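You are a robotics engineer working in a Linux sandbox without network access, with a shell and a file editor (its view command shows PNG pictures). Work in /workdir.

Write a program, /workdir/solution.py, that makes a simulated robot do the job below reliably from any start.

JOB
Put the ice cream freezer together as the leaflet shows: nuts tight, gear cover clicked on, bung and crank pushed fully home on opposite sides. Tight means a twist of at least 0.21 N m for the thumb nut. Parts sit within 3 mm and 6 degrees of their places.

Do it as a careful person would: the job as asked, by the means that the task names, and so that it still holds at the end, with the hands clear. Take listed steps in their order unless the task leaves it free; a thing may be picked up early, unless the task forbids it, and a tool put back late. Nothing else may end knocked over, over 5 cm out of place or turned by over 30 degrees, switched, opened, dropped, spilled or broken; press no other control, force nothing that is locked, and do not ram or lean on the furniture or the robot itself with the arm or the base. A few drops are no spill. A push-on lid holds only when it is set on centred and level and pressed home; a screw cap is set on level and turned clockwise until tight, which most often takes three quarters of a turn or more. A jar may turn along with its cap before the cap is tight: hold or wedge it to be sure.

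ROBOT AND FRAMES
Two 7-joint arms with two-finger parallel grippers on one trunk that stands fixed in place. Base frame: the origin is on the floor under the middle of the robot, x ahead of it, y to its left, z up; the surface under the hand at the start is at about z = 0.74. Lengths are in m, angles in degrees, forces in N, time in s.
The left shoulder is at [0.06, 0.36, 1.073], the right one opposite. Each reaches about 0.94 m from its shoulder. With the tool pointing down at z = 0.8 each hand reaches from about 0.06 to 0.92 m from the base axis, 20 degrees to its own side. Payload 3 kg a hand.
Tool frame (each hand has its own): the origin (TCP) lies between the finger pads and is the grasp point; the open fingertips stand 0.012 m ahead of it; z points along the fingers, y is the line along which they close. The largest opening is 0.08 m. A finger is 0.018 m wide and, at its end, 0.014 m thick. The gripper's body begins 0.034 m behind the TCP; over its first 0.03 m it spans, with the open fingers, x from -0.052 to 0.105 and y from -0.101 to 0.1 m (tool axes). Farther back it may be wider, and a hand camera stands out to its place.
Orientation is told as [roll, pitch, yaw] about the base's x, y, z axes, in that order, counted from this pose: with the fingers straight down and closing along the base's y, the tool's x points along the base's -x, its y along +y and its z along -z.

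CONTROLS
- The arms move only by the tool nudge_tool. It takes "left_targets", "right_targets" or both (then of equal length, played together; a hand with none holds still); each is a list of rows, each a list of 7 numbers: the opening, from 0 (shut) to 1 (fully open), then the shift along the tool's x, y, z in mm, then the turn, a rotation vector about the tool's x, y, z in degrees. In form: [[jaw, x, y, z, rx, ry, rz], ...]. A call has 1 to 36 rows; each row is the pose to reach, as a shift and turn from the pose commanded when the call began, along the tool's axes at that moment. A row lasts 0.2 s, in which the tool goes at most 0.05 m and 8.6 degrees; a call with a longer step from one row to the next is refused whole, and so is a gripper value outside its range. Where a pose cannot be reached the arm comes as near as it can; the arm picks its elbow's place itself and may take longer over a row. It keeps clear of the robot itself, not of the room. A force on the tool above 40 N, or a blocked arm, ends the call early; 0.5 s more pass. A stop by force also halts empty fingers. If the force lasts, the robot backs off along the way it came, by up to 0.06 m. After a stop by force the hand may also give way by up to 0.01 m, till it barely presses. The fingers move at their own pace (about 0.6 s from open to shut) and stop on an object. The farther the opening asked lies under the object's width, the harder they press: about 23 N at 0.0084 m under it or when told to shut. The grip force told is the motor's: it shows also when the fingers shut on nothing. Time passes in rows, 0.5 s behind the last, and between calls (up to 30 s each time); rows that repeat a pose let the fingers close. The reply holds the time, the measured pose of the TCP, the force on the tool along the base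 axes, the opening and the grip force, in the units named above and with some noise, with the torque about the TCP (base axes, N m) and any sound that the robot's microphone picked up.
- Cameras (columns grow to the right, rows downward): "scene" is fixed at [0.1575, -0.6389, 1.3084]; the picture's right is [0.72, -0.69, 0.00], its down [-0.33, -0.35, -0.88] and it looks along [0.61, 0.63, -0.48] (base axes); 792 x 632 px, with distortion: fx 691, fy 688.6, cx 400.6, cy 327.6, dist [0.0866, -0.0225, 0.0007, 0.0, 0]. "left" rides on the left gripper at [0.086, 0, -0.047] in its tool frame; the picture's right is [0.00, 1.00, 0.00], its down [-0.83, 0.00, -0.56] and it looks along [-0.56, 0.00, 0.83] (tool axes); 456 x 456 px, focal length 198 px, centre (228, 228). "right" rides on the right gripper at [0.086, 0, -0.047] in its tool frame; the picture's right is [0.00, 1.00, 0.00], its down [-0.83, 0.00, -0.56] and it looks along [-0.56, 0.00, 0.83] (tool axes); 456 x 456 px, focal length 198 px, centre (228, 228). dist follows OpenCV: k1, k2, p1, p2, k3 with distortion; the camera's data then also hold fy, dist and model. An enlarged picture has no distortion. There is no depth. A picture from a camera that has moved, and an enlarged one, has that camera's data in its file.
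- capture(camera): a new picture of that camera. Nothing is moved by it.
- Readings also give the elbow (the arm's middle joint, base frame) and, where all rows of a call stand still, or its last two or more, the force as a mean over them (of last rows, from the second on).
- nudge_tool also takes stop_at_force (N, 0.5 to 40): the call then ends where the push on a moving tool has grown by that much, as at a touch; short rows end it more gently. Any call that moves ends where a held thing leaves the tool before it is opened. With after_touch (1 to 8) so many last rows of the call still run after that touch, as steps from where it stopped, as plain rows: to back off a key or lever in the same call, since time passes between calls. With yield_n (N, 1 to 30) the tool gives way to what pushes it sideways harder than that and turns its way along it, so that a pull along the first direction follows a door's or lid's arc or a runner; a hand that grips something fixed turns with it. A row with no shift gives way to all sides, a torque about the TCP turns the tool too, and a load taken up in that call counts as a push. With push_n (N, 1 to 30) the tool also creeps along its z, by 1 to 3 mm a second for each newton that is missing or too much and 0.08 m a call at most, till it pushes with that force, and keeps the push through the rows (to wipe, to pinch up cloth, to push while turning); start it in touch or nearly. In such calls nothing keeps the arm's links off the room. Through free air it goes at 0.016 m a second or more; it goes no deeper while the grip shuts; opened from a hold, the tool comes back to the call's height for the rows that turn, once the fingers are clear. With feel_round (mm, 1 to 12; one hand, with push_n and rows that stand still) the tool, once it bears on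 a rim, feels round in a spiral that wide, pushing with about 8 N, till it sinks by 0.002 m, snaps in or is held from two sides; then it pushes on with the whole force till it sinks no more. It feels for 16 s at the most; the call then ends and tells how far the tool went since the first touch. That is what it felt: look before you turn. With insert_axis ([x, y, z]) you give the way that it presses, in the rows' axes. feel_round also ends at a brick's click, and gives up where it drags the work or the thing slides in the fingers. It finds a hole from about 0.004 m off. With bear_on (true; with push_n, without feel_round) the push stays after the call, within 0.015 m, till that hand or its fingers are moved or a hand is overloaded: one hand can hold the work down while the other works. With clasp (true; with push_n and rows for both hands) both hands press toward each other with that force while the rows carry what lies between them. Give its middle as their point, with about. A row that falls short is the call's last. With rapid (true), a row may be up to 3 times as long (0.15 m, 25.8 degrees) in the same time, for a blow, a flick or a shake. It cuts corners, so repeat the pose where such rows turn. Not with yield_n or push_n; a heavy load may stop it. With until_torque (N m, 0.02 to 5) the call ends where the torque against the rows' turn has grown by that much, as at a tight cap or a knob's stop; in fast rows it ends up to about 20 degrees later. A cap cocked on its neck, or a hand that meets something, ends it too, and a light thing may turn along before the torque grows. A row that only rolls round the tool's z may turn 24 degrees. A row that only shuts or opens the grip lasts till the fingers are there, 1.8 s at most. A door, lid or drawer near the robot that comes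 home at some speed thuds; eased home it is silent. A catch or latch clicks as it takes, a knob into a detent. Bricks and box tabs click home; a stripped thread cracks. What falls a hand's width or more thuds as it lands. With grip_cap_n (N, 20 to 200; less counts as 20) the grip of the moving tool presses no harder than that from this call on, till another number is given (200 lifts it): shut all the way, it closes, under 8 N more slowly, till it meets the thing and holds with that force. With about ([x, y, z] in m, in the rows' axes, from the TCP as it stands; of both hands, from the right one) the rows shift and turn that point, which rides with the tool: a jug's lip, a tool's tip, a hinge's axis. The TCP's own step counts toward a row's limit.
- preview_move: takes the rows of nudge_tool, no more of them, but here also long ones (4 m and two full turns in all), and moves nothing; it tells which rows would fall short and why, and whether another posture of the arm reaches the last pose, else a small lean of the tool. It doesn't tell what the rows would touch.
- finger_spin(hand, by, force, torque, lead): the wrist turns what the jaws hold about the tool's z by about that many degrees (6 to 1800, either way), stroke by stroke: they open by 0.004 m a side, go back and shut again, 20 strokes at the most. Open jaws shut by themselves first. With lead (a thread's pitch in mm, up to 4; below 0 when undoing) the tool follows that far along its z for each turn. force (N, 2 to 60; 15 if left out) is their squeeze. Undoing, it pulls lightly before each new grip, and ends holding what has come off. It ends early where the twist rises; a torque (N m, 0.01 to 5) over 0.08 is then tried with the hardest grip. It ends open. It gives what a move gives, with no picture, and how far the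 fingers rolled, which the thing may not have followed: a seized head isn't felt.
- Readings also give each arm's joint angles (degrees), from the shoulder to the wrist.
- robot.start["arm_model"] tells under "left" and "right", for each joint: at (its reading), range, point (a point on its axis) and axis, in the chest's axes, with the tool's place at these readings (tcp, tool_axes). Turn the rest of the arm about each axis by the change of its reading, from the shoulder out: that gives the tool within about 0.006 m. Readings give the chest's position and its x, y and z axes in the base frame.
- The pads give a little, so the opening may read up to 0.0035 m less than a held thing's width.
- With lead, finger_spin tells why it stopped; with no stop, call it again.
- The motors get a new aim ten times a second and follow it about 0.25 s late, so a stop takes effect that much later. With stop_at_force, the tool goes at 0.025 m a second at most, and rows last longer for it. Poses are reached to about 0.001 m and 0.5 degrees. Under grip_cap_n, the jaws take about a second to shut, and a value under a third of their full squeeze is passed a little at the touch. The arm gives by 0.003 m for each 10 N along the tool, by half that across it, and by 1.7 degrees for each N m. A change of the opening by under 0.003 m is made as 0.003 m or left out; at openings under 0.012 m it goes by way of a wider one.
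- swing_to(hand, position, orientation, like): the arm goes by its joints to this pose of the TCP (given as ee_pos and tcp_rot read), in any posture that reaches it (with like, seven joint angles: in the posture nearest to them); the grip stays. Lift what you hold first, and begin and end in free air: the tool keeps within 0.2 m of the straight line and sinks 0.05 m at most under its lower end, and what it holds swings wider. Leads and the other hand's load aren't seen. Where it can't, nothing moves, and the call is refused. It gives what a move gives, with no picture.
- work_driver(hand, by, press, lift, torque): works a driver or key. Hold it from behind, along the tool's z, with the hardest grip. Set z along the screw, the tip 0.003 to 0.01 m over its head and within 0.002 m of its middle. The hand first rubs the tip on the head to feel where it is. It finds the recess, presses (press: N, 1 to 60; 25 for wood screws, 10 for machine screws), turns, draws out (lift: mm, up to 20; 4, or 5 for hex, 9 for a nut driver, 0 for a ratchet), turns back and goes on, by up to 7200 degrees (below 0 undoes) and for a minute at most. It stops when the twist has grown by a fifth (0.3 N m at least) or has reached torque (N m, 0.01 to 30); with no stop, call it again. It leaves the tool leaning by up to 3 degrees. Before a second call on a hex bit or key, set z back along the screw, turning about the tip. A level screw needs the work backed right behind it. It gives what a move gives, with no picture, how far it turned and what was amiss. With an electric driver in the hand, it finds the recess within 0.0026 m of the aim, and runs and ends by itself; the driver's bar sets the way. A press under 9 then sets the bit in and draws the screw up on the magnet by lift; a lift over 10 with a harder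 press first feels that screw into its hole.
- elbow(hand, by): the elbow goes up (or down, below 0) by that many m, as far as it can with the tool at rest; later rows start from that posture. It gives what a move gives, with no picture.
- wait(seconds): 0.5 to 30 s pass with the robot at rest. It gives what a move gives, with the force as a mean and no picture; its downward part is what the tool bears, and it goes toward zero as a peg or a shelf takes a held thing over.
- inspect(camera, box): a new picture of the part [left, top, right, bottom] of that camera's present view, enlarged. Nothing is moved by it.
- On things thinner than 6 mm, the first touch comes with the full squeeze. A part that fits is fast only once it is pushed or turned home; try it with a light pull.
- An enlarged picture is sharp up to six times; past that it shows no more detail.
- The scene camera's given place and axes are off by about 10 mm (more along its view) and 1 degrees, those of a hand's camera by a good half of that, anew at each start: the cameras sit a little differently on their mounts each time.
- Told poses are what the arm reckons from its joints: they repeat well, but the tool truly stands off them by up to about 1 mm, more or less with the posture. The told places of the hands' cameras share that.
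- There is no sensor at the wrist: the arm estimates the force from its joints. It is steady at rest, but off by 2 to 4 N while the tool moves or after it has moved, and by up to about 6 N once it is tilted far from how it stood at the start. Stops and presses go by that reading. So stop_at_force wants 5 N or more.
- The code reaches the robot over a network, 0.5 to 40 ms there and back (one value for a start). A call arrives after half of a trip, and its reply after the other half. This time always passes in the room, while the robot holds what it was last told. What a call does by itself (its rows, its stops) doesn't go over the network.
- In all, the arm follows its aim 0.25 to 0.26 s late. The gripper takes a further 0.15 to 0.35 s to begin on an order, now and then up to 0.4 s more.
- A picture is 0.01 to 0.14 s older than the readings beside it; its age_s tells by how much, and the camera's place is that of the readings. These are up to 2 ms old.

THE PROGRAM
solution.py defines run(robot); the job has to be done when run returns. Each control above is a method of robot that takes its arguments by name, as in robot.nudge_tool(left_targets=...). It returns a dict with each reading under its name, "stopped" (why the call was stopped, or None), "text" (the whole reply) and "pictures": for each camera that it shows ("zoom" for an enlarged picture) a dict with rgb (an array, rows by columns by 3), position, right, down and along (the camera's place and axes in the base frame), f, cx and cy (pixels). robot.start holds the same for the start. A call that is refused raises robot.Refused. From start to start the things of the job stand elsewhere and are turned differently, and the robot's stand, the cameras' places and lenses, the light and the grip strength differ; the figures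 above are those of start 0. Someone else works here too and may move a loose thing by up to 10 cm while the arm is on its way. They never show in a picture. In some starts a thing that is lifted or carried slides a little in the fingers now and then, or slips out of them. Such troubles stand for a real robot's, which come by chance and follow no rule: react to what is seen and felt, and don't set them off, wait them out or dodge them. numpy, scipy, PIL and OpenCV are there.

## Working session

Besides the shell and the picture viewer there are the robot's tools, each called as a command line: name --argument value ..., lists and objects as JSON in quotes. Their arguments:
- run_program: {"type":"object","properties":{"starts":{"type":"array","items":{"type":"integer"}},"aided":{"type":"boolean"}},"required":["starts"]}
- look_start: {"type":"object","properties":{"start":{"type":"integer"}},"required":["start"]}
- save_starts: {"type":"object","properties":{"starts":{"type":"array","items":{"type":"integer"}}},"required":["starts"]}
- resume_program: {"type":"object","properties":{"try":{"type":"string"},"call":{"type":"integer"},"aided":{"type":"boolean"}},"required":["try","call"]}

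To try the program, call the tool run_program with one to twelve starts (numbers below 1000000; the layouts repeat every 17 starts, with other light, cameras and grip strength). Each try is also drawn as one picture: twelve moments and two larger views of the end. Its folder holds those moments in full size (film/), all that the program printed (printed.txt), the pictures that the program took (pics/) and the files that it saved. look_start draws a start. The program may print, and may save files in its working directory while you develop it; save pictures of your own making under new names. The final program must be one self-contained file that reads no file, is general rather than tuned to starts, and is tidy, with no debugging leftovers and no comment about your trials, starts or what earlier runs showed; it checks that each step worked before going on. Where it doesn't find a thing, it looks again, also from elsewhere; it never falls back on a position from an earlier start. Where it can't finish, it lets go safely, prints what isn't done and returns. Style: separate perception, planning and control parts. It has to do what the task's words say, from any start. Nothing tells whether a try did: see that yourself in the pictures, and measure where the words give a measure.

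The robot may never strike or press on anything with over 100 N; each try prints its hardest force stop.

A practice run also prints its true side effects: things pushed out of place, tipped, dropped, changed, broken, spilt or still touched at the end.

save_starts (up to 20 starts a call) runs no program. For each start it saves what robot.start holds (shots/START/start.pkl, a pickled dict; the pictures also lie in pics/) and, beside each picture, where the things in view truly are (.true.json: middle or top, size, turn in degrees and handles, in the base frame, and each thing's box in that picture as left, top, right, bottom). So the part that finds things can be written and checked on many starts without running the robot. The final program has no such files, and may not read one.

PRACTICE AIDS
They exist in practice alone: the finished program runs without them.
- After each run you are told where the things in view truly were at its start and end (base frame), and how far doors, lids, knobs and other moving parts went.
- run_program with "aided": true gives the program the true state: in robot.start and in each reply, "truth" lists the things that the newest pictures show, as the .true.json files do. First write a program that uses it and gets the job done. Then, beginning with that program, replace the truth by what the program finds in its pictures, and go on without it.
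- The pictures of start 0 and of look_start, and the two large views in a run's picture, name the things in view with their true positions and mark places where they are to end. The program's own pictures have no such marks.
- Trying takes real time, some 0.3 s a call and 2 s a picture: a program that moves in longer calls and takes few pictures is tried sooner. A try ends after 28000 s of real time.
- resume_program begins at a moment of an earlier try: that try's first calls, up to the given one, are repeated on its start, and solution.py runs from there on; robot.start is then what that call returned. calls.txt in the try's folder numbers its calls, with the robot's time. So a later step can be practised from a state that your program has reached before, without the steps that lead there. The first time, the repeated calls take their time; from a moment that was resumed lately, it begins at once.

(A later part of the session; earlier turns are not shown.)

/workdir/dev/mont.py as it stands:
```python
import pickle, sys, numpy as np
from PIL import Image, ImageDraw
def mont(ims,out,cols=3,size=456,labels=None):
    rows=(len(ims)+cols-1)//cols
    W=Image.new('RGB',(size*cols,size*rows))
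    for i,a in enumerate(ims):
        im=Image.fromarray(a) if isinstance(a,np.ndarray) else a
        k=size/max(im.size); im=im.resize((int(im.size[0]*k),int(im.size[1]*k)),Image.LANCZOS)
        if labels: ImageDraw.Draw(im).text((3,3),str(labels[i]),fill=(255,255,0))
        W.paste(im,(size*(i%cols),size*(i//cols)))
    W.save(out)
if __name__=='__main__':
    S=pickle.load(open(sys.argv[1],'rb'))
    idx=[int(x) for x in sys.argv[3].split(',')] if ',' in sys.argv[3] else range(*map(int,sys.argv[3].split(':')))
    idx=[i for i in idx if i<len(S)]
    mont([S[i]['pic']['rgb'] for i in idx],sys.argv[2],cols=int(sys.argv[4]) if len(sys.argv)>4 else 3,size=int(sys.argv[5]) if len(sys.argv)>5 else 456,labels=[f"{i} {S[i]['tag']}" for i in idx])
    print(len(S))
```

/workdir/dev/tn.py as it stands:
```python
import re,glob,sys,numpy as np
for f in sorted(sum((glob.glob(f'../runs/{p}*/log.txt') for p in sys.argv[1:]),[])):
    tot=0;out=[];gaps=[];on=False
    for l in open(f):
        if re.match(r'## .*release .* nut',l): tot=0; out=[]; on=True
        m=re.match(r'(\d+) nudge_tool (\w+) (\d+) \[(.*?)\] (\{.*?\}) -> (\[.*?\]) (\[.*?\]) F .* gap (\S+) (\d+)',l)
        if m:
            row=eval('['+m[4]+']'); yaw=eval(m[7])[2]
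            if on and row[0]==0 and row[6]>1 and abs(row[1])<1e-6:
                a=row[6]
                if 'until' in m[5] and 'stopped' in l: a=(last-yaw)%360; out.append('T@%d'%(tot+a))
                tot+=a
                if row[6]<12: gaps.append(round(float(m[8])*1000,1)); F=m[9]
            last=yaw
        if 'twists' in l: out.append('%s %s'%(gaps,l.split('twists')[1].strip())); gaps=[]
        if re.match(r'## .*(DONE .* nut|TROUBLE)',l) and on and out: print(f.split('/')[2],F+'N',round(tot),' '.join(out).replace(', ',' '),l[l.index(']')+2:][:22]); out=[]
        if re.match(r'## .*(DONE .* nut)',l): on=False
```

```bash
cd /workdir/dev; cat lg.sh vm.py; grep -n "TROUBLE\|DONE\|## .* find" ../runs/033_start56/log.txt | cut -c1-220 | head -60; cat ../runs/033_start56/printed.txt | tail -20; ls ../runs/033_start56 | grep -v "^v[0-9]"
```

```text
#!/bin/bash
# lg.sh RUN from to : compact log
awk -v a=${2:-0} -v b=${3:-99999} '{ if ($1 ~ /^[0-9]+$/) n=$1; if (n>=a && n<=b) print }' ../runs/$1/log.txt | sed -e 's/nudge_tool //; s/, / /g; s/  */ /g; s/ [0-9.]*s$//; s/{} //; s/|* *hardest press.*//; s/; the commanded pose now lies on the row.s line as far along as the tool got//' | cut -c1-${4:-260}
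import sys,glob
from mont import mont
from PIL import Image
d='../runs/'+sys.argv[1]; fs=sorted(glob.glob(d+'/v*.jpg'))
if len(sys.argv)>2:
    idx=[int(x) for x in sys.argv[2].split(',')] if ',' in sys.argv[2] else range(*map(int,sys.argv[2].split(':')))
    fs=[d+'/v%03d.jpg'%i for i in idx if d+'/v%03d.jpg'%i in fs]
c=int(sys.argv[3]) if len(sys.argv)>3 else 4
mont([Image.open(f) for f in fs],'/tmp/a.png',min(c,len(fs)),int(sys.argv[4]) if len(sys.argv)>4 else 400); print(len(fs))
9:## [20] find frame 6 [ 774.9 -116.8  740. ] rot [ -0.  -0. -90.] [0.71 0.86]
10:## [20] find cover 6 [ 843.5 -309.1  740. ] rot [-0. -0.  0.] [0.76 0.83]
11:## [20] find crank 6 [ 618.  -260.9  752. ] rot [ 90.    0.  -64.8] [0.79 0.75]
12:## [20] find block 6 [885.5 459.5 740. ] rot [ 0.  -0.   3.2] [0.62 0.7 ]
14:## [20] find can 6 [832.3 297.6 740. ] rot [-0.  0.  0.] [0.69 0.87]
15:## [20] find lid 6 [668.  358.3 740. ] rot [-0.  0.  0.] [0.74 0.9 ]
16:## [20] find gear 6 [700.4 480.5 740. ] rot [ 0.   0.  91.8] [0.62 0.76]
17:## [20] find bung 6 [689.4 259.6 740. ] rot [   0.     0.  -117.8] [0.76 0.84]
18:## [20] find first nut 6 [567.8 170.  740. ] rot [-0. -0.  0.] [0.86 0.75]
19:## [20] find second nut 6 [588.9 -26.4 740. ] rot [-0. -0.  0.] [0.87 0.7 ]
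72:## [65] TROUBLE the load slipped out of the left hand ['set_aside', 'set_down', 'travel', 'follow', 'play']
75:## [66] TROUBLE the second nut is not where it should be ['_run_module_as_main', '_run_code', 'recover', 'lose']
81:## [72] find second nut 2 [593.5 200.8 740. ] rot [ 0. -0.  0.] [0.91 0.48]
140:## [127] DONE bung [-109.9   -0.7   94.4] rot [ 0.1  0.7 -1.1] short -0.1 clicks 0
167:## [150] TROUBLE the load slipped out of the left hand ['pick_up', 'shift_by', 'move', 'follow', 'play']
170:## [151] TROUBLE the can is not where it should be ['_run_module_as_main', '_run_code', 'recover', 'lose']
177:## [158] find can 2 [833.3 291.2 740. ] rot [0. 0. 0.] [0.59 0.82]
203:## [181] DONE can [ 0.3 -0.8 13.8] rot [  0.1  -0.1 119.9] short -0.2 clicks 0
217:## [192] TROUBLE the load slipped out of the left hand ['fit', 'insert', 'travel', 'follow', 'play']
220:## [193] TROUBLE the dasher is not where it should be ['_run_module_as_main', '_run_code', 'recover', 'lose']
236:## [208] TROUBLE the dasher was not found ['_run_module_as_main', '_run_code', 'fit', 'find_lost', 'search']
255:## [225] TROUBLE the dasher was not found ['_run_module_as_main', '_run_code', 'fit', 'find_lost', 'search']
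273:## [241] TROUBLE the dasher was not found ['_run_module_as_main', '_run_code', 'fit', 'find_lost', 'search']
291:## [257] TROUBLE the dasher was not found ['_run_module_as_main', '_run_code', 'fit', 'find_lost', 'search']
309:## [273] TROUBLE the dasher was not found ['_run_module_as_main', '_run_code', 'fit', 'find_lost', 'search']
327:## [289] TROUBLE the dasher was not found ['_run_module_as_main', '_run_code', 'fit', 'find_lost', 'search']
345:## [305] TROUBLE the dasher was not found ['_run_module_as_main', '_run_code', 'fit', 'find_lost', 'search']
348:    try: experiment(JOB); print('ALL DONE')
65 ['bung'] the load slipped out of the left hand
66 ['bung'] the second nut is not where it should be
150 ['can'] the load slipped out of the left hand
151 ['can'] the can is not where it should be
192 ['dasher'] the load slipped out of the left hand
193 ['dasher'] the dasher is not where it should be
208 ['dasher'] the dasher was not found
225 ['dasher'] the dasher was not found
241 ['dasher'] the dasher was not found
257 ['dasher'] the dasher was not found
273 ['dasher'] the dasher was not found
289 ['dasher'] the dasher was not found
305 ['dasher'] the dasher was not found
STOP 305 Trouble('the dasher was not found') ['build:1922', 'persist:1805', 'g:2324', 'fit:1927', 'find_lost:1970', 'search:1695']
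calls.txt
ck_bung_20.pkl
ck_bung_68.pkl
ck_can_127.pkl
ck_can_154.pkl
ck_dasher_181.pkl
ck_dasher_195.pkl
ck_dasher_211.pkl
ck_dasher_227.pkl
ck_dasher_243.pkl
ck_dasher_259.pkl
ck_dasher_275.pkl
ck_dasher_291.pkl
ck_recover_150.pkl
ck_recover_192.pkl
ck_recover_208.pkl
ck_recover_225.pkl
ck_recover_241.pkl
ck_recover_257.pkl
ck_recover_273.pkl
ck_recover_289.pkl
ck_recover_305.pkl
ck_recover_65.pkl
film
film.png
log.txt
pics
printed.txt
solution.py
```

```bash
cd /workdir/dev; grep -n "TROUBLE\|DONE\|set_down\| grip " ../runs/033_start54/log.txt | cut -c1-220 | head -40; ls ../runs/033_start54 | grep -v "^v[0-9]"
```

```text
21:## [20] grip bung left [595.2 165.  756.5] rot [-180.   -34.   -84.1]
33:## [31] set_down bung [570.4 216.  740. ] rot [  0.    0.  -84.1]
41:## [38] grip first nut left [559.4  -6.8 753.5] rot [180.  -0.  45.]
53:## [49] set_down first nut [ 630. -140.  740.] rot [ 0.  0. -0.]
60:## [55] grip second nut left [553.7  76.6 753.5] rot [180.   0. 180.]
70:## [64] set_down second nut [610. 220. 740.] rot [ 0.  0. -0.]
77:## [70] grip tub left [804.2 169.2 890. ] rot [-180.    -0.   159.4]
89:## [81] grip second nut left [610.7 219.8 756. ] rot [-180.  -20.  -15.]
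90:## [81] TROUBLE no clear way for the left hand ['<genexpr>', 'set_aside', 'pick_up', 'grip', 'travel']
96:## [84] grip second nut left [610.7 219.8 756. ] rot [-180.  -20.  -15.]
97:## [84] TROUBLE no clear way for the left hand ['<genexpr>', 'set_aside', 'pick_up', 'grip', 'travel']
102:## [86] grip second nut left [610.7 219.8 756. ] rot [-180.  -20.  -15.]
103:## [86] TROUBLE no clear way for the left hand ['<genexpr>', 'set_aside', 'pick_up', 'grip', 'travel']
108:## [88] grip second nut left [610.7 219.8 756. ] rot [-180.  -20.  -15.]
109:## [88] TROUBLE no clear way for the left hand ['<genexpr>', 'set_aside', 'pick_up', 'grip', 'travel']
114:## [90] grip second nut left [610.7 219.8 756. ] rot [-180.  -20.  -15.]
115:## [90] TROUBLE no clear way for the left hand ['<genexpr>', 'set_aside', 'pick_up', 'grip', 'travel']
120:## [92] grip second nut left [610.7 219.8 756. ] rot [-180.  -20.  -15.]
121:## [92] TROUBLE no clear way for the left hand ['<genexpr>', 'set_aside', 'pick_up', 'grip', 'travel']
126:## [94] grip second nut left [610.7 219.8 756. ] rot [-180.  -20.  -15.]
127:## [94] TROUBLE no clear way for the left hand ['<genexpr>', 'set_aside', 'pick_up', 'grip', 'travel']
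132:## [96] grip second nut left [610.7 219.8 756. ] rot [-180.  -20.  -15.]
133:## [96] TROUBLE no clear way for the left hand ['<genexpr>', 'set_aside', 'pick_up', 'grip', 'travel']
136:    try: experiment(JOB); print('ALL DONE')
161:    self.set_down(self.pick_up(thing, choice), choice.goal)
calls.txt
ck_bung_20.pkl
ck_bung_84.pkl
ck_bung_86.pkl
ck_bung_88.pkl
ck_bung_90.pkl
ck_bung_92.pkl
ck_bung_94.pkl
ck_bung_96.pkl
ck_recover_81.pkl
ck_recover_84.pkl
ck_recover_86.pkl
ck_recover_88.pkl
ck_recover_90.pkl
ck_recover_92.pkl
ck_recover_94.pkl
ck_recover_96.pkl
film
film.png
log.txt
pics
printed.txt
solution.py
```

```bash
cd /workdir/dev; ./lg.sh 033_start56 180 200 250; ./lg.sh 033_start56 55 70 250; ./lg.sh 033_start56 140 152 250
```

```text
182 left 21 [0.4 289.6 -321.0 -6.5 -23.9 -4.6 -158.7] -> [0.8749 0.4412 0.9972] [-0.2 -17.1 -4.4] F [0.5 1.2 -0.6] gap 0.0298 0 t 356.4
183 left 1 [0.4 -7.0 20.3 2.3 -2.6 -0.9 -7.5] -> [0.8843 0.4615 0.9963] [0.3 -18.1 3.2] F [0.8 0.5 -0.6] gap 0.0298 0 t 357.3
# agree dasher [0.95 0.85] block [-0.4 0.3 4. ] rot [ 0. -0. 90.7] v46
185 left 2 [0.4 10.7 -0.7 32.6 0.2 0.1 -0.3] -> [0.8844 0.4614 0.9615] [-0.1 -17.9 3.8] F [-0.2 2.0 0.7] gap 0.0298 0 t 358.6
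186 left 2 [0.4 8.2 -0.4 25.2 -0.0 -0.1 0.3] {'stop_at_force': 10} -> [0.8843 0.4608 0.9353] [-0.1 -17.8 3.3] F [0.2 0.8 0.2] gap 0.0298 0 t 360.1
187 left 1 [0.4 2.5 0.2 7.9 -0.2 -0.2 -0.2] {'stop_at_force': 10} -> [0.8844 0.4612 0.9272] [0.3 -18.2 3.2] F [0.6 0.9 -0.6] gap 0.0298 0 t 361.0
188 left 2 [0.0 0.0 0.0 0.0 0.0 0.0 0.0] -> [0.8843 0.4613 0.9271] [0.3 -18.2 3.2] F [0.5 0.9 -0.7] gap 0.0075 40 t 362.3
189 left 3 [0.0 -3.1 0.0 -9.5 0.0 0.0 0.0] -> [0.8844 0.4608 0.937] [0.3 -18.2 3.2] F [0.7 1.4 -3.6] gap 0.0075 40 t 363.4
190 left 3 [0.0 -6.2 0.1 -19.0 0.0 0.0 0.0] -> [0.8845 0.4609 0.957] [0.3 -18.2 3.2] F [0.6 0.5 -1.7] gap 0.0075 40 t 364.5
# agree dasher [0.84 0.95] left [ 57.3 -1.5 173.2] rot [-161.7 -0.2 89.6] v47
192 left 27 [0.0 179.0 -392.7 -212.5 15.1 -0.1 45.5] -> [0.8838 0.4612 1.0618] [0.3 -18.1 3.2] F [-0.6 0.8 0.3] gap 0.0 31 t 366.6 stopped in row 5 (left hand): the held thing left the tool
## [192] TROUBLE the load slipped out of the left hand ['fit' 'insert' 'travel' 'follow' 'play']
## [192] checkpoint recover_192
193 wait right 0 {'seconds': 1} -> [0.4196 -0.4999 1.1217] [0.1 5.1 24.8] F [-0.2 0.3 -0.3] gap 0.0599 0 t 368.1
## [193] TROUBLE the dasher is not where it should be ['_run_module_as_main' '_run_code' 'recover' 'lose']
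194 left 2 [0.2 0.0 0.0 0.0 0.0 0.0 0.0] -> [0.8838 0.4612 1.062] [0.3 -18.2 3.2] F [-0.9 1.3 -0.4] gap 0.012 0 t 369.4
195 right 2 [0.9 0.0 0.0 0.0 0.0 0.0 0.0] -> [0.4196 -0.4999 1.1217] [0.1 5.1 24.8] F [-0.2 0.2 -0.3] gap 0.0719 0 t 370.7
## [195] checkpoint dasher_195
196 left 10 [0.2 202.7 -147.8 -128.5 11.9 15.5 72.6] -> [0.6598 0.3 1.1199] [0.1 -0.1 -70.0] F [0.6 0.2 0.5] gap 0.012 0 t 373.3
198 left 10 [0.2 133.2 -15.2 -0.4 0.0 0.1 -70.0] -> [0.6003 0.4202 1.1207] [-0.1 0.0 0.0] F [1.3 -0.8 0.4] gap 0.012 0 t 376.0
# agree block [0.91 0.94] [884.7 461.4 740. ] rot [ 0. -0. 3.5] v48
200 left 11 [0.2 -59.7 -300.2 1.2 3.8 9.4 -44.9] -> [0.6591 0.1197 1.1189] [0.3 9.9 45.1] F [-0.7 0.6 0.4] gap 0.012 0 t 379.4
# agree block [0.92 0.93] [885.1 461.4 740. ] rot [ 0. -0. 3.5] v50
55 left 5 [0.6 0.4 -0.1 109.3 0.1 0.0 -0.1] {'stop_at_force': 15} -> [0.5673 0.1703 0.823] [0.0 0.1 -119.9] F [-0.1 -0.8 0.5] gap 0.0485 0 t 117.7
# agree second nut [0.94 0.95] [568.1 170.4 740. ] rot [0. 0. 0.] v10
57 left 2 [0.6 0.4 0.7 34.5 -0.0 -0.1 0.1] -> [0.5681 0.1709 0.7886] [0.0 0.1 -119.9] F [-0.7 0.8 0.8] gap 0.0485 0 t 118.7
58 left 2 [0.6 -0.5 0.3 27.1 -0.0 -0.1 0.1] {'stop_at_force': 10} -> [0.5682 0.1691 0.7617] [0.0 0.1 -119.9] F [-0.3 -0.1 0.3] gap 0.0485 0 t 120.3
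59 left 1 [0.6 1.0 -0.7 8.2 -0.0 -0.1 0.1] {'stop_at_force': 10} -> [0.5681 0.1709 0.7535] [-0.1 -0.4 -119.9] F [0.3 0.1 -0.1] gap 0.0485 0 t 121.1
60 left 2 [0.0 0.0 0.0 0.0 0.0 0.0 0.0] -> [0.568 0.1708 0.7534] [-0.1 -0.4 -119.9] F [0.1 0.2 -0.1] gap 0.0264 40 t 122.6
61 left 3 [0.0 -0.1 -0.0 -10.0 0.0 0.0 0.0] -> [0.5677 0.1713 0.7628] [-0.1 -0.4 -119.9] F [0.6 -0.2 -2.7] gap 0.0264 40 t 123.7
62 left 3 [0.0 -0.1 -0.0 -20.0 0.0 0.0 0.0] -> [0.5681 0.1707 0.7836] [-0.1 -0.4 -119.9] F [0.9 -0.2 -0.4] gap 0.0264 40 t 124.9
# agree second nut [0.96 0.95] left [-0.1 0.1 13.1] rot [-179.5 0.3 60.1] v11
## [63] set_down second nut [610. 220. 740.] rot [0. 0. 0.]
64 left 1 [0.0 12.8 2.3 1.0 -0.0 -0.0 0.0] -> [0.5764 0.1803 0.7824] [-0.1 -0.4 -119.9] F [-0.1 -0.8 0.5] gap 0.0264 40 t 125.7
65 left 2 [0.0 51.5 9.2 3.9 -0.1 -0.2 0.0] {'stop_at_force': 15} -> [0.6034 0.2127 0.7789] [-0.1 -0.4 -119.9] F [-0.2 -0.6 0.8] gap 0.0 31 t 127.7 stopped in row 2 (left hand): the held thing left the tool
## [65] TROUBLE the load slipped out of the left hand ['set_aside' 'set_down' 'travel' 'follow' 'play']
## [65] checkpoint recover_65
66 wait right 0 {'seconds': 1} -> [0.4217 -0.5011 1.118] [-0.1 4.6 25.3] F [-1.0 -0.4 0.7] gap 0.08 0 t 129.2
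## [66] TROUBLE the second nut is not where it should be ['_run_module_as_main' '_run_code' 'recover' 'lose']
67 left 2 [0.2 0.0 0.0 0.0 0.0 0.0 0.0] -> [0.6036 0.2127 0.7791] [-0.1 -0.4 -119.9] F [-0.1 -0.8 0.7] gap 0.012 0 t 130.5
68 left 8 [0.2 -1.5 -0.4 -220.9 0.0 0.0 0.0] -> [0.6034 0.2125 0.9999] [-0.1 -0.4 -119.9] F [0.4 -0.1 -0.2] gap 0.012 0 t 132.7
## [68] checkpoint bung_68
69 left 7 [0.2 103.2 5.2 -120.8 -0.3 0.3 -49.9] -> [0.6599 0.3001 1.1203] [-0.2 -0.1 -69.7] F [-0.5 -0.9 -0.8] gap 0.012 0 t 134.6
141 right 18 [0.6 466.3 -212.4 -99.7 -1.0 4.9 20.1] -> [0.4194 -0.5003 1.1218] [0.2 5.0 24.8] F [-0.1 1.6 1.1] gap 0.0478 0 t 283.9
142 left 11 [0.2 -291.4 17.1 90.0 1.5 -3.3 -26.3] -> [0.6837 0.3962 1.005] [0.1 1.7 1.3] F [-1.1 0.6 0.1] gap 0.02 0 t 286.9
143 left 6 [0.2 -137.4 -58.1 56.8 0.3 -1.7 -13.7] {'stop_at_force': 15} -> [0.8206 0.3418 0.9453] [0.0 0.0 15.1] F [-0.8 -0.6 1.2] gap 0.02 0 t 293.8
# agree can [0.95 0.91] [831.6 297.4 740. ] rot [ 0. -0. 0.] v33
145 left 2 [0.2 0.9 -0.5 36.3 0.0 -0.0 0.1] -> [0.82 0.3407 0.9089] [0.0 0.0 15.0] F [-0.7 -0.1 1.3] gap 0.02 0 t 294.8
146 left 2 [0.2 -0.0 0.4 26.9 0.0 -0.0 -0.0] {'stop_at_force': 10} -> [0.8196 0.341 0.8817] [0.0 0.0 15.0] F [0.4 0.5 1.3] gap 0.02 0 t 296.4
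147 left 1 [0.2 -0.3 -0.0 7.7 0.0 -0.0 -0.0] {'stop_at_force': 10} -> [0.8198 0.3412 0.8742] [0.0 0.0 15.0] F [0.5 -0.9 1.0] gap 0.02 0 t 297.2
148 left 2 [0.0 0.0 0.0 0.0 0.0 0.0 0.0] -> [0.8199 0.3412 0.8744] [-0.1 0.0 15.0] F [0.2 -0.8 0.9] gap 0.0029 40 t 298.5
149 left 3 [0.0 0.0 -0.0 -10.0 0.0 0.0 0.0] -> [0.8198 0.3408 0.884] [0.1 0.0 15.0] F [-0.2 0.9 -3.6] gap 0.0029 40 t 299.6
150 left 3 [0.0 0.0 0.0 -20.0 0.0 0.0 0.0] -> [0.8202 0.3413 0.9037] [-0.3 -0.3 15.1] F [-0.1 -0.3 0.0] gap 0.0 30 t 300.8 stopped in row 3 (left hand): the held thing left the tool
## [150] TROUBLE the load slipped out of the left hand ['pick_up' 'shift_by' 'move' 'follow' 'play']
## [150] checkpoint recover_150
151 wait right 0 {'seconds': 1} -> [0.4195 -0.5 1.1217] [0.1 5.1 24.8] F [-0.3 -0.8 0.6] gap 0.0478 0 t 302.3
## [151] TROUBLE the can is not where it should be ['_run_module_as_main' '_run_code' 'recover' 'lose']
152 left 2 [0.2 0.0 0.0 0.0 0.0 0.0 0.0] -> [0.8203 0.3413 0.9038] [-0.3 -0.2 15.0] F [0.2 -0.4 -0.1] gap 0.012 0 t 303.6
```

View /workdir/runs/033_start56/film.png

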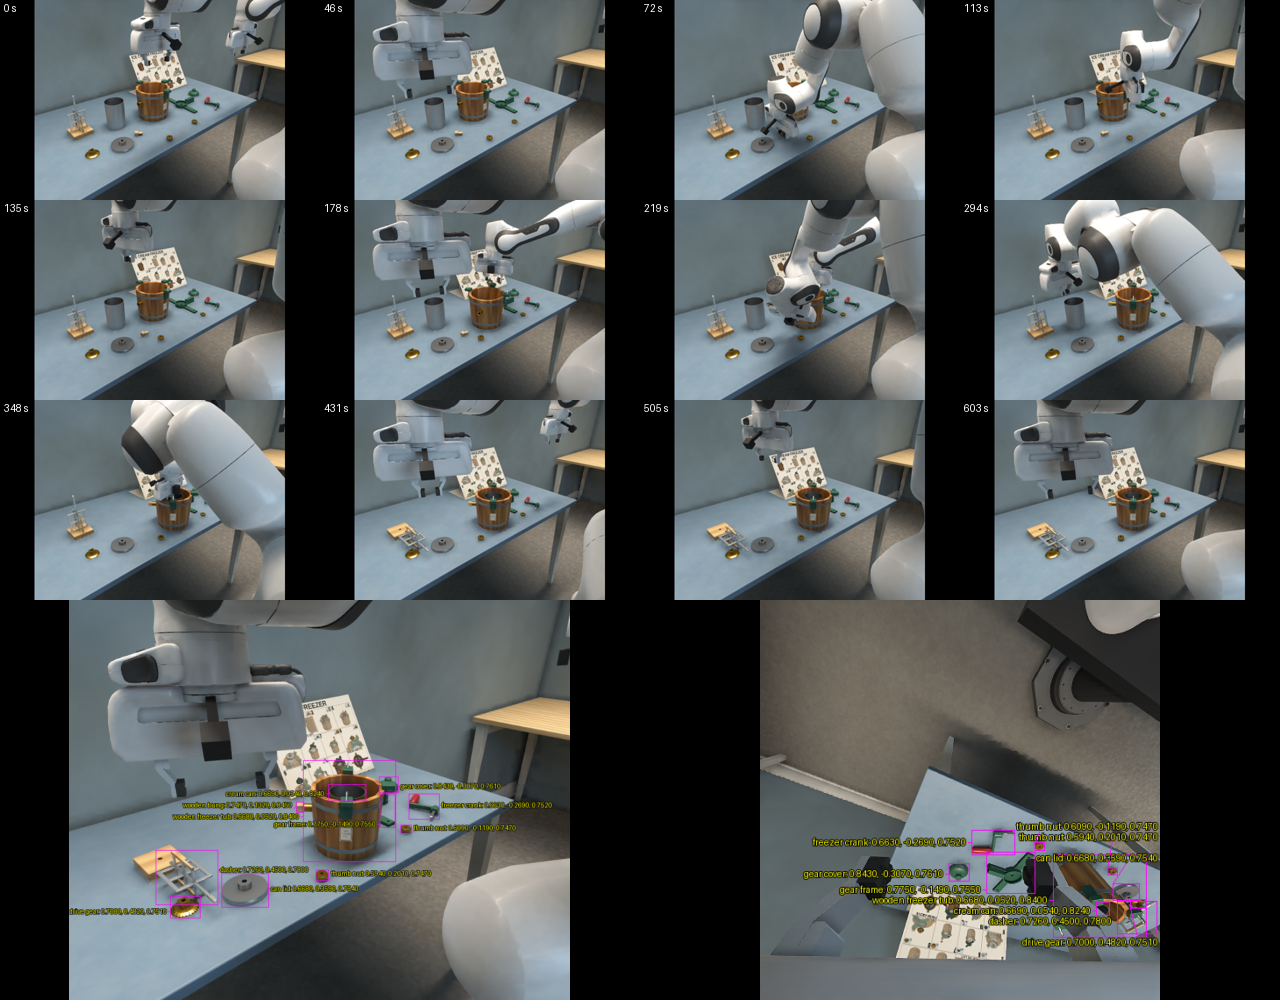

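```bash
cd /workdir/runs; for d in 0[1-3]*; do if [ -f $d/log.txt ]; then n=$(grep -c "held thing left" $d/log.txt); g=$(grep -c "\] grip " $d/log.txt); echo "$d grips=$g slips=$n $(grep 'held thing left' $d/log.txt | awk '{print $1}' | tr '\n' ' ')"; fi; done; grep -h -B12 "held thing left" 03[123]*/log.txt | grep "\] grip\|held thing\|agree.*\(left\|right\)" | cut -c1-200
```

```text
010_start0 grips=0 slips=0 
011_start0 grips=0 slips=0 
012_start0 grips=0 slips=0 
013_start0 grips=0 slips=0 
014_start0 grips=0 slips=0 
015_start0 grips=0 slips=0 
016_start0 grips=0 slips=0 
017_start0 grips=0 slips=1 167 
018_start0 grips=0 slips=0 
019_start0 grips=0 slips=0 
020_start0 grips=0 slips=0 
021_start1 grips=0 slips=0 
021_start2 grips=0 slips=0 
022_start1 grips=0 slips=0 
023_start1 grips=0 slips=0 
024_start1 grips=0 slips=0 
025_start1 grips=0 slips=0 
026_start1 grips=0 slips=0 
027_start1 grips=0 slips=1 475 
028_start1 grips=6 slips=1 470 
029_start1 grips=13 slips=0 
030_start1 grips=2 slips=0 
031_start37 grips=15 slips=0 
031_start38 grips=16 slips=0 
031_start39 grips=15 slips=0 
031_start42 grips=23 slips=0 
032_start43 grips=15 slips=0 
032_start44 grips=13 slips=0 
032_start47 grips=16 slips=0 
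032_start50 grips=11 slips=1 198 
033_start44 grips=16 slips=0 
033_start50 grips=15 slips=1 178 
033_start51 grips=14 slips=0 
033_start52 grips=13 slips=1 252 
033_start53 grips=13 slips=0 
033_start54 grips=12 slips=0 
033_start55 grips=15 slips=0 
033_start56 grips=9 slips=3 65 150 192 
## [187] grip frame right [ 735.1 -154.7  762. ] rot [-180.     0.   -90.5]
#  agree frame [0.71 0.87]  right [-49.6  -0.6  21.5] rot [-179.3    0.     0.1] v64
198 nudge_tool right 17 [0.0, -175.5, 104.8, -193.9, -0.6, -0.1, 43.2] {} -> [0.7377, -0.1548, 0.8941] [0.2, -0.2, 89.4] F [-0.3, -1.5, 0.0] gap 0.0 35 t 343.6 stopped in row 5 (right hand): the held 
## [167] grip lid left [680.9 309.9 771. ] rot [180.  -0.  60.]
#  agree lid [0.94 0.1 ]  left [ 0.6 -0.7 30. ] rot [-179.9   -0.4   59.7] v52
178 nudge_tool left 18 [0.0, -228.3, 119.8, -200.0, -0.1, -0.1, -0.7] {} -> [0.6813, 0.3096, 0.8749] [0.2, 0.1, -120.1] F [-0.9, 0.5, 0.2] gap 0.0 33 t 366.1 stopped in row 4 (left hand): the held thi
## [241] grip first nut right [ 610.3 -140.   753.5] rot [-180.    0.  -60.]
#  agree first nut [0.96 0.94]  right [-0.2 -0.1 14.5] rot [180.    0.4 -59.8] v81
252 nudge_tool right 13 [0.0, -36.5, -176.8, -192.2, -0.0, -0.3, -15.8] {} -> [0.6159, -0.1346, 0.9453] [0.0, -0.4, 120.7] F [-0.3, 1.3, -1.1] gap 0.0095 0 t 487.8 stopped in row 7 (right hand): the h
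#  agree second nut [0.96 0.95]  left [-0.1  0.1 13.1] rot [-179.5    0.3   60.1] v11
65 nudge_tool left 2 [0.0, 51.5, 9.2, 3.9, -0.1, -0.2, 0.0] {'stop_at_force': 15} -> [0.6034, 0.2127, 0.7789] [-0.1, -0.4, -119.9] F [-0.2, -0.6, 0.8] gap 0.0 31 t 127.7 stopped in row 2 (left hand): 
## [140] grip can left [820.6 341.3 874. ] rot [-180.   -0. -165.]
150 nudge_tool left 3 [0.0, 0.0, 0.0, -20.0, 0.0, 0.0, 0.0] {} -> [0.8202, 0.3413, 0.9037] [-0.3, -0.3, 15.1] F [-0.1, -0.3, 0.0] gap 0.0 30 t 300.8 stopped in row 3 (left hand): the held thing left t
## [181] grip dasher left [883.8 460.9 927. ] rot [-180.    18.  -176.6]
#  agree dasher [0.84 0.95]  left [ 57.3  -1.5 173.2] rot [-161.7   -0.2   89.6] v47
192 nudge_tool left 27 [0.0, 179.0, -392.7, -212.5, 15.1, -0.1, 45.5] {} -> [0.8838, 0.4612, 1.0618] [0.3, -18.1, 3.2] F [-0.6, 0.8, 0.3] gap 0.0 31 t 366.6 stopped in row 5 (left hand): the held thin
```

```bash
cd /workdir/dev; export OMP_NUM_THREADS=1; python3 tn.py 033 2>&1 | cut -c1-330 | head -60
```

```text
033_start44 24N 2238 T@1800 [25.4 25.4 25.4 25.4 25.4 25.4 25.4 25.4 25.4 25.4] [ 0.03  0.09  0.35  0.15  0.38  0.28  0.11  0.28  0.14 -0.09] False T@2188 [25.4 25.4 25.4 25.4 25.4 25.7 26.7] [0.39 0.19 0.36 0.47 0.63 0.57 0.26] True DONE first nut [ -0.5 
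033_start44 24N 2188 T@1260 [27.4 27.4 27.4 27.4 27.4 27.4 27.4 27.4 27.4 27.4] [-0.05 -0.16 -0.01 -0.05 -0.1  -0.02 -0.    0.02 -0.12 -0.14] False T@2072 [25.7 25.7 25.7 25.7 25.7 25.7 25.7 25.7 25.7 25.7] [-0.12 -0.15 -0.09 -0.03 -0.11 -0.02 -0.19 -0.03 -0.05 -0.  ] False T@2173 [25.7 26.7] [0.43 0.27] True DONE second nut [  
033_start50 45N 2204 T@669 [25.4 25.4 25.4 25.4 25.4 25.4 25.4 25.4 25.4 25.4] [ 0.08  0.04  0.03  0.03 -0.08  0.15  0.12  0.    0.03  0.08] False T@1385 [25.4 25.4 25.4 25.4 25.4 25.4 25.4 25.4 25.4 25.4] [ 0.08  0.01  0.12 -0.01  0.25 -0.01  0.07  0.07  0.13  0.11] False T@2183 [25.4 26.2 26.9] [0.52 0.57 0.45] True DONE first
033_start50 45N 2208 T@1159 [26.9 26.9 26.9 26.9 26.9 26.9 26.9 26.9 26.9 26.9] [-0.14 -0.06 -0.09 -0.01 -0.07 -0.14 -0.06  0.06 -0.02  0.12] False T@1315 [25.4 25.4 25.4 25.4 25.4 25.4 25.4 25.4 25.4 25.4] [-0.06 -0.07 -0.04  0.03 -0.05 -0.08 -0.05 -0.03  0.02  0.05] False T@1751 [25.4 25.4 25.4 25.4 25.4 25.4 25.4 25.4 25.4 25
033_start51 26N 2253 T@2182 [25.7 26.4 27.0 27.4 27.4 26.9 26.0 25.7 26.5 27.2] [-0.13  0.28  0.18  0.19  0.16 -0.1  -0.22  0.4   0.28  0.18] True DONE first nut [ -0.6 
033_start51 26N 2233 T@1579 [27.0 27.0 27.0 27.0 27.0 27.0 27.0 27.0 27.0 27.0] [ 0.04  0.02  0.08  0.08 -0.09 -0.11 -0.07  0.05 -0.11 -0.08] False T@2177 [25.7 25.7 25.7 25.7 25.7 25.7 26.4 27.0] [-0.06  0.08  0.17  0.29  0.2   0.35  0.35  0.08] True DONE second nut [  -1.
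033_start53 24N 2575 T@698 [27.3 27.3 27.3 27.3 27.3 27.3 27.3 27.3 27.3 27.3] [-0.29 -0.42 -0.32 -0.32 -0.24 -0.21 -0.27 -0.19 -0.17 -0.01] False T@2190 [25.7 26.3 27.0 27.3 27.6 27.0 26.3 25.5 26.5 27.3] [-0.29  0.17 -0.06 -0.1  -0.15 -0.35 -0.26 -0.07 -0.05  0.1 ] False TROUBLE the first nut 
033_start55 42N 2210 T@2196 [25.5 26.6] [0.67 0.58] True DONE first nut [ -0.4 
033_start55 43N 2234 T@1016 [26.9 26.9 26.9 26.9 26.9 26.9 26.9 26.9 26.9 26.9] [-0.04  0.03 -0.01  0.07  0.01  0.03 -0.02 -0.09 -0.16  0.06] False T@2184 [25.5 25.5 25.5 25.5 25.5 25.9 26.6] [0.27 0.19 0.19 0.49 0.46 0.54 0.47] True TROUBLE the second nut
033_start55 43N 2276 T@2254 [25.5 26.2 26.9] [0.52 0.46 0.36] True DONE second nut [  -0.
```

```bash
cd /workdir/dev; python3 vm.py 033_start56 48:54 3 500
```

```text
6
```

View /tmp/a.png

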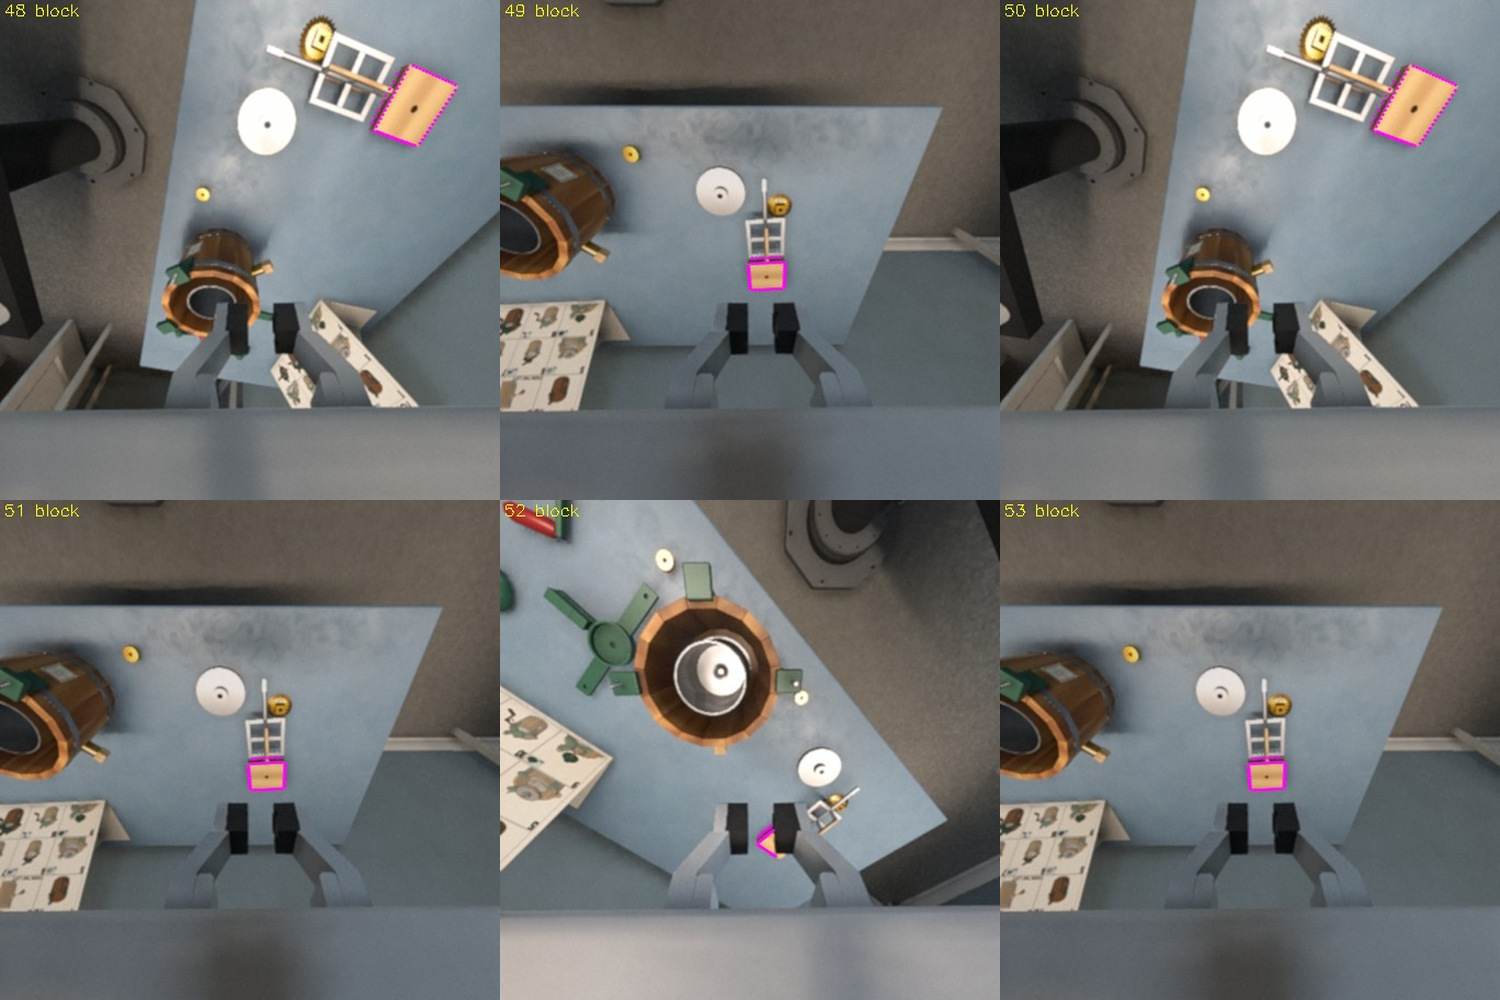

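```bash
cd /workdir/dev; awk '/checkpoint crank/{f=1} f' ../runs/033_start44/log.txt | grep "agree\|##" | cut -c1-150 | head -20; echo; for r in 033_start50 033_start51 033_start55 032_start43 032_start47; do awk '/checkpoint crank/{f=1} f' ../runs/$r/log.txt | grep "agree tub\|agree frame\|release" | cut -c1-120 | head -8; echo; done; cat ../runs/03[23]*/log.txt | grep "agree tub" | sed 's/[][]/ /g' | awk '{print $4}' | sort -n | awk '{a[NR]=$1} END{print NR, a[1],a[2],a[3],a[5],a[10],a[20],a[int(NR/2)]}'
```

```text
## [466] checkpoint crank_466
#  agree tub [0.76 0.83]   [671.2  56.5 740.7] rot [  -0.1    0.1 -132.5] v146
## [472] grip crank right [ 692.6 -290.7  755. ] rot [ 180.     0.  -121.8]
#  agree crank [0.86 0.91]   [ 697.2 -284.2  752. ] rot [  90.    -0.  -122.1] v147
#  agree crank [0.93 0.91]  right [-7.  -0.6  1.6] rot [-89.5   0.4   0.4] v148
#  agree crank [0.8  0.86]  right [-6.7 -1.2  0.4] rot [-89.6   0.3   0.4] v149
#  agree tub [0.68 0.85]   [665.7  33.2 739.8] rot [   0.    -0.5 -134.7] v151
#  agree frame [0.64 0.78]  tub [ -0.5   0.4 178.3] rot [ 0.3  0.1 -0.5] v153
#  agree crank [0.83 0.85]  right [-7. -1.  0.] rot [-89.6   0.1   0.4] v155
#  agree tub [0.7  0.78]   [666.2  36.  740.3] rot [   0.    -0.2 -134.3] v157
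#  agree frame [0.71 0.86]  tub [ -0.5   0.4 178.2] rot [ 0.3  0.1 -0.5] v159
## [492] release crank [22.2  0.5 -1.1] rot [-0.1 -0.5 -0.3]
## [503] TROUBLE the crank could not be pressed home ['_run_module_as_main', '_run_code', 'fit', 'secure', 'press_home']
## [503] checkpoint recover_503
## [508] checkpoint crank_508
#  agree tub [0.87 0.79]   [672.3  56.5 740.3] rot [  -0.1    0.3 -132.2] v161
## [514] TROUBLE the bracing hand met something ['_run_module_as_main', '_run_code', 'fit', 'brace']
## [514] checkpoint recover_514
## [518] checkpoint crank_518
#  agree tub [0.87 0.82]   [672.3  56.6 740.6] rot [  -0.1    0.4 -132.2] v162

#  agree tub [0.85 0.86]   [669.7  54.1 741.2] rot [  -0.1    0.3 -137.4] v149
#  agree tub [0.7  0.82]   [674.9  57.5 739.8] rot [   0.3   -0.4 -137.2] v154
#  agree frame [0.65 0.93]  tub [  0.2  -0.4 177.5] rot [0.  0.2 0.5] v156
#  agree tub [0.91 0.78]   [672.7  50.4 740.8] rot [  -0.1   -0.  -138.8] v160
#  agree frame [0.9  0.78]  tub [  0.2   0.1 177.6] rot [0.  0.2 0.3] v162
## [511] release crank [15.3 -0.  -0.4] rot [-0.6  0.1  0.2]
#  agree tub [0.78 0.79]   [677.   62.7 740.8] rot [  -0.1   -0.3 -137. ] v164

#  agree tub [0.84 0.9 ]   [670.4  52.6 739.7] rot [   0.     0.1 -133.6] v141
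#  agree tub [0.78 0.7 ]   [669.5  49.6 739.4] rot [   0.2   -0.3 -134.3] v146
#  agree frame [0.85 0.83]  tub [ -0.4  -0.7 178.3] rot [ 0.  -0.   0.2] v148
#  agree tub [0.82 0.7 ]   [669.3  49.7 740.1] rot [   0.1    0.  -134.1] v152
#  agree frame [0.87 0.89]  tub [ -0.5  -1.  178.3] rot [ 0.  -0.   0.3] v154
## [450] release crank [16.  -1.   0.7] rot [ 0.2 -0.   0.1]
#  agree tub [0.85 0.77]   [677.2  60.6 739.6] rot [   0.1   -0.2 -133.7] v156

#  agree tub [0.92 0.8 ]   [671.1  51.3 740. ] rot [  -0.1    0.1 -141.7] v150
#  agree tub [0.88 0.82]   [670.3  46.5 740.2] rot [   0.1   -0.1 -141.6] v155
#  agree frame [0.87 0.9 ]  tub [  1.   -1.3 178.1] rot [-0.1 -0.1  0.4] v157
#  agree tub [0.84 0.85]   [670.6  46.5 740.4] rot [   0.1   -0.  -141.5] v161
#  agree frame [0.84 0.91]  tub [  1.   -1.4 178.1] rot [-0.1 -0.1  0.4] v163
## [479] release crank [15.6  0.3  0.2] rot [-0.2  0.3 -0.1]
#  agree tub [0.8  0.72]   [675.9  54.7 740.8] rot [  -0.1   -0.1 -140.8] v165

#  agree tub [0.87 0.88]   [666.3  52.8 740.9] rot [  -0.1    0.1 -135.2] v144
#  agree tub [0.8  0.79]   [666.   48.7 739.9] rot [   0.1    0.  -134.7] v149
#  agree frame [0.85 0.9 ]  tub [ -0.1   0.8 178.3] rot [-0.3 -0.2 -0.1] v151
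#  agree tub [0.88 0.81]   [665.5  49.4 739.4] rot [   0.1    0.  -134.5] v155
#  agree frame [0.85 0.82]  tub [  0.8   0.3 178.2] rot [-0.3 -0.2  0.3] v157
## [428] release crank [16.6 -0.1  0.8] rot [ 0.  -0.  -0.3]
#  agree tub [0.82 0.73]   [672.4  59.7 741.5] rot [  -0.    -0.1 -134.6] v159

#  agree tub [0.8  0.83]   [668.8  56.7 740.1] rot [  -0.     0.1 -134.3] v146
#  agree tub [0.87 0.9 ]   [667.6  53.8 739.8] rot [   0.    -0.  -134.4] v151
#  agree frame [0.89 0.9 ]  tub [ -0.8   0.9 178.4] rot [ 0.  -0.1 -0.4] v153
#  agree tub [0.89 0.83]   [667.9  53.5 740.1] rot [   0.1    0.1 -134.4] v157
#  agree frame [0.91 0.9 ]  tub [ -0.3   0.5 178.4] rot [ 0.  -0.1 -0.2] v159
## [440] release crank [16.3 -0.3  0.3] rot [ 0.6 -0.3  0.1]
#  agree tub [0.91 0.85]   [672.4  62.6 739.5] rot [  -0.2   -0.1 -133.8] v161

303 0.4 0.48 0.48 0.54 0.61 0.68 0.84
```

```bash
cd /workdir/dev; python3 vm.py 033_start44 149,150,151,152,155,156 3 500; ./lg.sh 033_start44 466 495 200 | grep -v "^#" | head -30
```

```text
6
467 right 21 [0.8 89.0 -600.4 -49.9 1.7 5.0 -39.9] -> [0.4191 -0.4995 1.1214] [0.3 5.2 24.9] F [0.0 1.2 -1.0] gap 0.0601 0 t 860.8
468 left 16 [0.4 -390.3 -221.4 83.9 4.5 -11.0 96.0] -> [0.6723 0.1401 1.0022] [-0.3 -9.9 -120.6] F [-0.4 0.0 1.1] gap 0.0297 0 t 865.3
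469 left 2 [0.4 -21.1 52.7 19.5 2.4 -2.1 12.1] {'stop_at_force': 15} -> [0.7056 0.0908 0.9858] [-0.6 -12.3 -132.7] F [1.4 0.9 1.7] gap 0.0297 0 t 869.0
471 left 3 [0.4 13.6 -1.2 48.2 -0.5 0.4 -0.2] {'stop_at_force': 10} -> [0.7066 0.0946 0.9357] [-0.2 -11.8 -132.8] F [0.1 0.1 3.2] gap 0.0297 0 t 872.0
472 left 5 [0.4 -9.2 0.2 1.8 -0.1 -0.1 -0.3] {'stop_at_force': 6} -> [0.7008 0.0883 0.9356] [-0.2 -11.7 -132.2] F [1.9 1.8 2.7] gap 0.0297 0 t 873.5
473 right 6 [0.5 -128.3 26.2 93.7 1.0 -1.8 -11.8] -> [0.5169 -0.4261 1.0161] [0.0 3.5 36.9] F [-0.7 2.1 0.0] gap 0.0419 0 t 875.3
474 right 10 [0.5 -233.0 2.8 177.2 0.6 -3.5 -21.3] {'stop_at_force': 15} -> [0.6924 -0.2904 0.8253] [-0.1 0.0 57.9] F [-0.2 1.5 -0.7] gap 0.0419 0 t 887.6
476 right 2 [0.5 0.2 -0.7 35.3 -0.1 -0.0 -0.0] -> [0.6935 -0.2903 0.79] [-0.1 0.0 57.9] F [0.8 0.9 -0.7] gap 0.0419 0 t 888.7
477 right 2 [0.5 0.8 0.2 27.0 -0.1 -0.0 -0.0] {'stop_at_force': 10} -> [0.6923 -0.2913 0.7635] [-0.1 0.0 57.9] F [-0.8 1.7 1.2] gap 0.0419 0 t 890.3
478 right 1 [0.5 -0.7 -0.4 8.5 -0.1 -0.0 -0.0] {'stop_at_force': 10} -> [0.6941 -0.2908 0.7543] [0.4 0.0 57.8] F [0.4 1.5 0.8] gap 0.0419 0 t 891.2
479 right 2 [0.0 0.0 0.0 0.0 0.0 0.0 0.0] -> [0.6932 -0.2904 0.7543] [0.4 0.0 57.9] F [0.4 1.8 0.7] gap 0.0231 24 t 892.5
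480 right 3 [0.0 0.0 0.1 -10.0 0.0 0.0 0.0] -> [0.6934 -0.2904 0.765] [0.5 -0.1 57.9] F [-0.3 1.0 -0.6] gap 0.0231 24 t 893.6
481 right 3 [0.0 -0.0 0.2 -20.0 0.0 0.0 0.0] -> [0.6937 -0.2911 0.7849] [0.5 -0.1 57.9] F [-1.0 0.9 -0.3] gap 0.0231 24 t 894.7
483 right 12 [0.0 -115.6 234.1 -152.8 -90.0 -9.4 8.8] -> [0.5563 -0.0694 0.9396] [90.4 -0.3 46.5] F [-2.5 1.8 -1.1] gap 0.0231 25 t 897.8
484 right 1 [0.0 -0.8 0.4 -1.3 -0.5 -0.2 -0.1] {'stop_at_force': 10} -> [0.5582 -0.0696 0.9397] [91.0 -0.5 46.5] F [-1.8 2.1 -2.3] gap 0.0231 23 t 898.5
487 right 4 [0.0 17.9 1.8 -3.2 0.4 -2.4 0.7] {'stop_at_force': 10} -> [0.5477 -0.0846 0.9406] [90.5 0.3 44.3] F [-1.8 1.9 -1.7] gap 0.0231 24 t 901.2
488 right 3 [0.0 -12.2 0.7 -0.3 -0.1 -0.2 -0.1] {'stop_at_force': 10} -> [0.5571 -0.0767 0.9414] [91.0 0.3 43.8] F [-2.8 2.3 -1.3] gap 0.0231 24 t 902.3
491 right 1 [0.0 -0.9 -0.6 1.0 0.4 0.9 -0.3] {'stop_at_force': 10} -> [0.5565 -0.0761 0.9414] [90.5 -0.3 44.8] F [-2.7 2.2 -0.9] gap 0.0231 24 t 904.4
492 right 20 [0.0 -28.9 -0.8 0.6 -0.1 -0.1 0.3] {'stop_at_force': 15.0} -> [0.5725 -0.06 0.9397] [90.5 0.3 44.9] F [-1.7 2.0 -1.9] gap 0.0231 24 t 908.8 stopped in row 20 (right hand): FORCE
493 right 2 [0.5 0.0 0.0 0.0 0.0 0.0 0.0] -> [0.5718 -0.0595 0.9404] [90.4 0.3 44.9] F [-1.2 1.9 -0.2] gap 0.038 0 t 910.1
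494 right 2 [0.5 0.0 -0.0 -15.0 0.0 0.0 0.0] -> [0.582 -0.0699 0.9407] [90.4 0.3 44.9] F [-1.6 2.2 0.1] gap 0.038 0 t 911.0 heard: thud thud thud
495 right 2 [0.5 0.0 -0.0 -25.0 0.0 0.0 0.0] -> [0.5994 -0.0885 0.9401] [90.4 0.3 44.9] F [-2.3 1.7 0.5] gap 0.038 0 t 912.0
```

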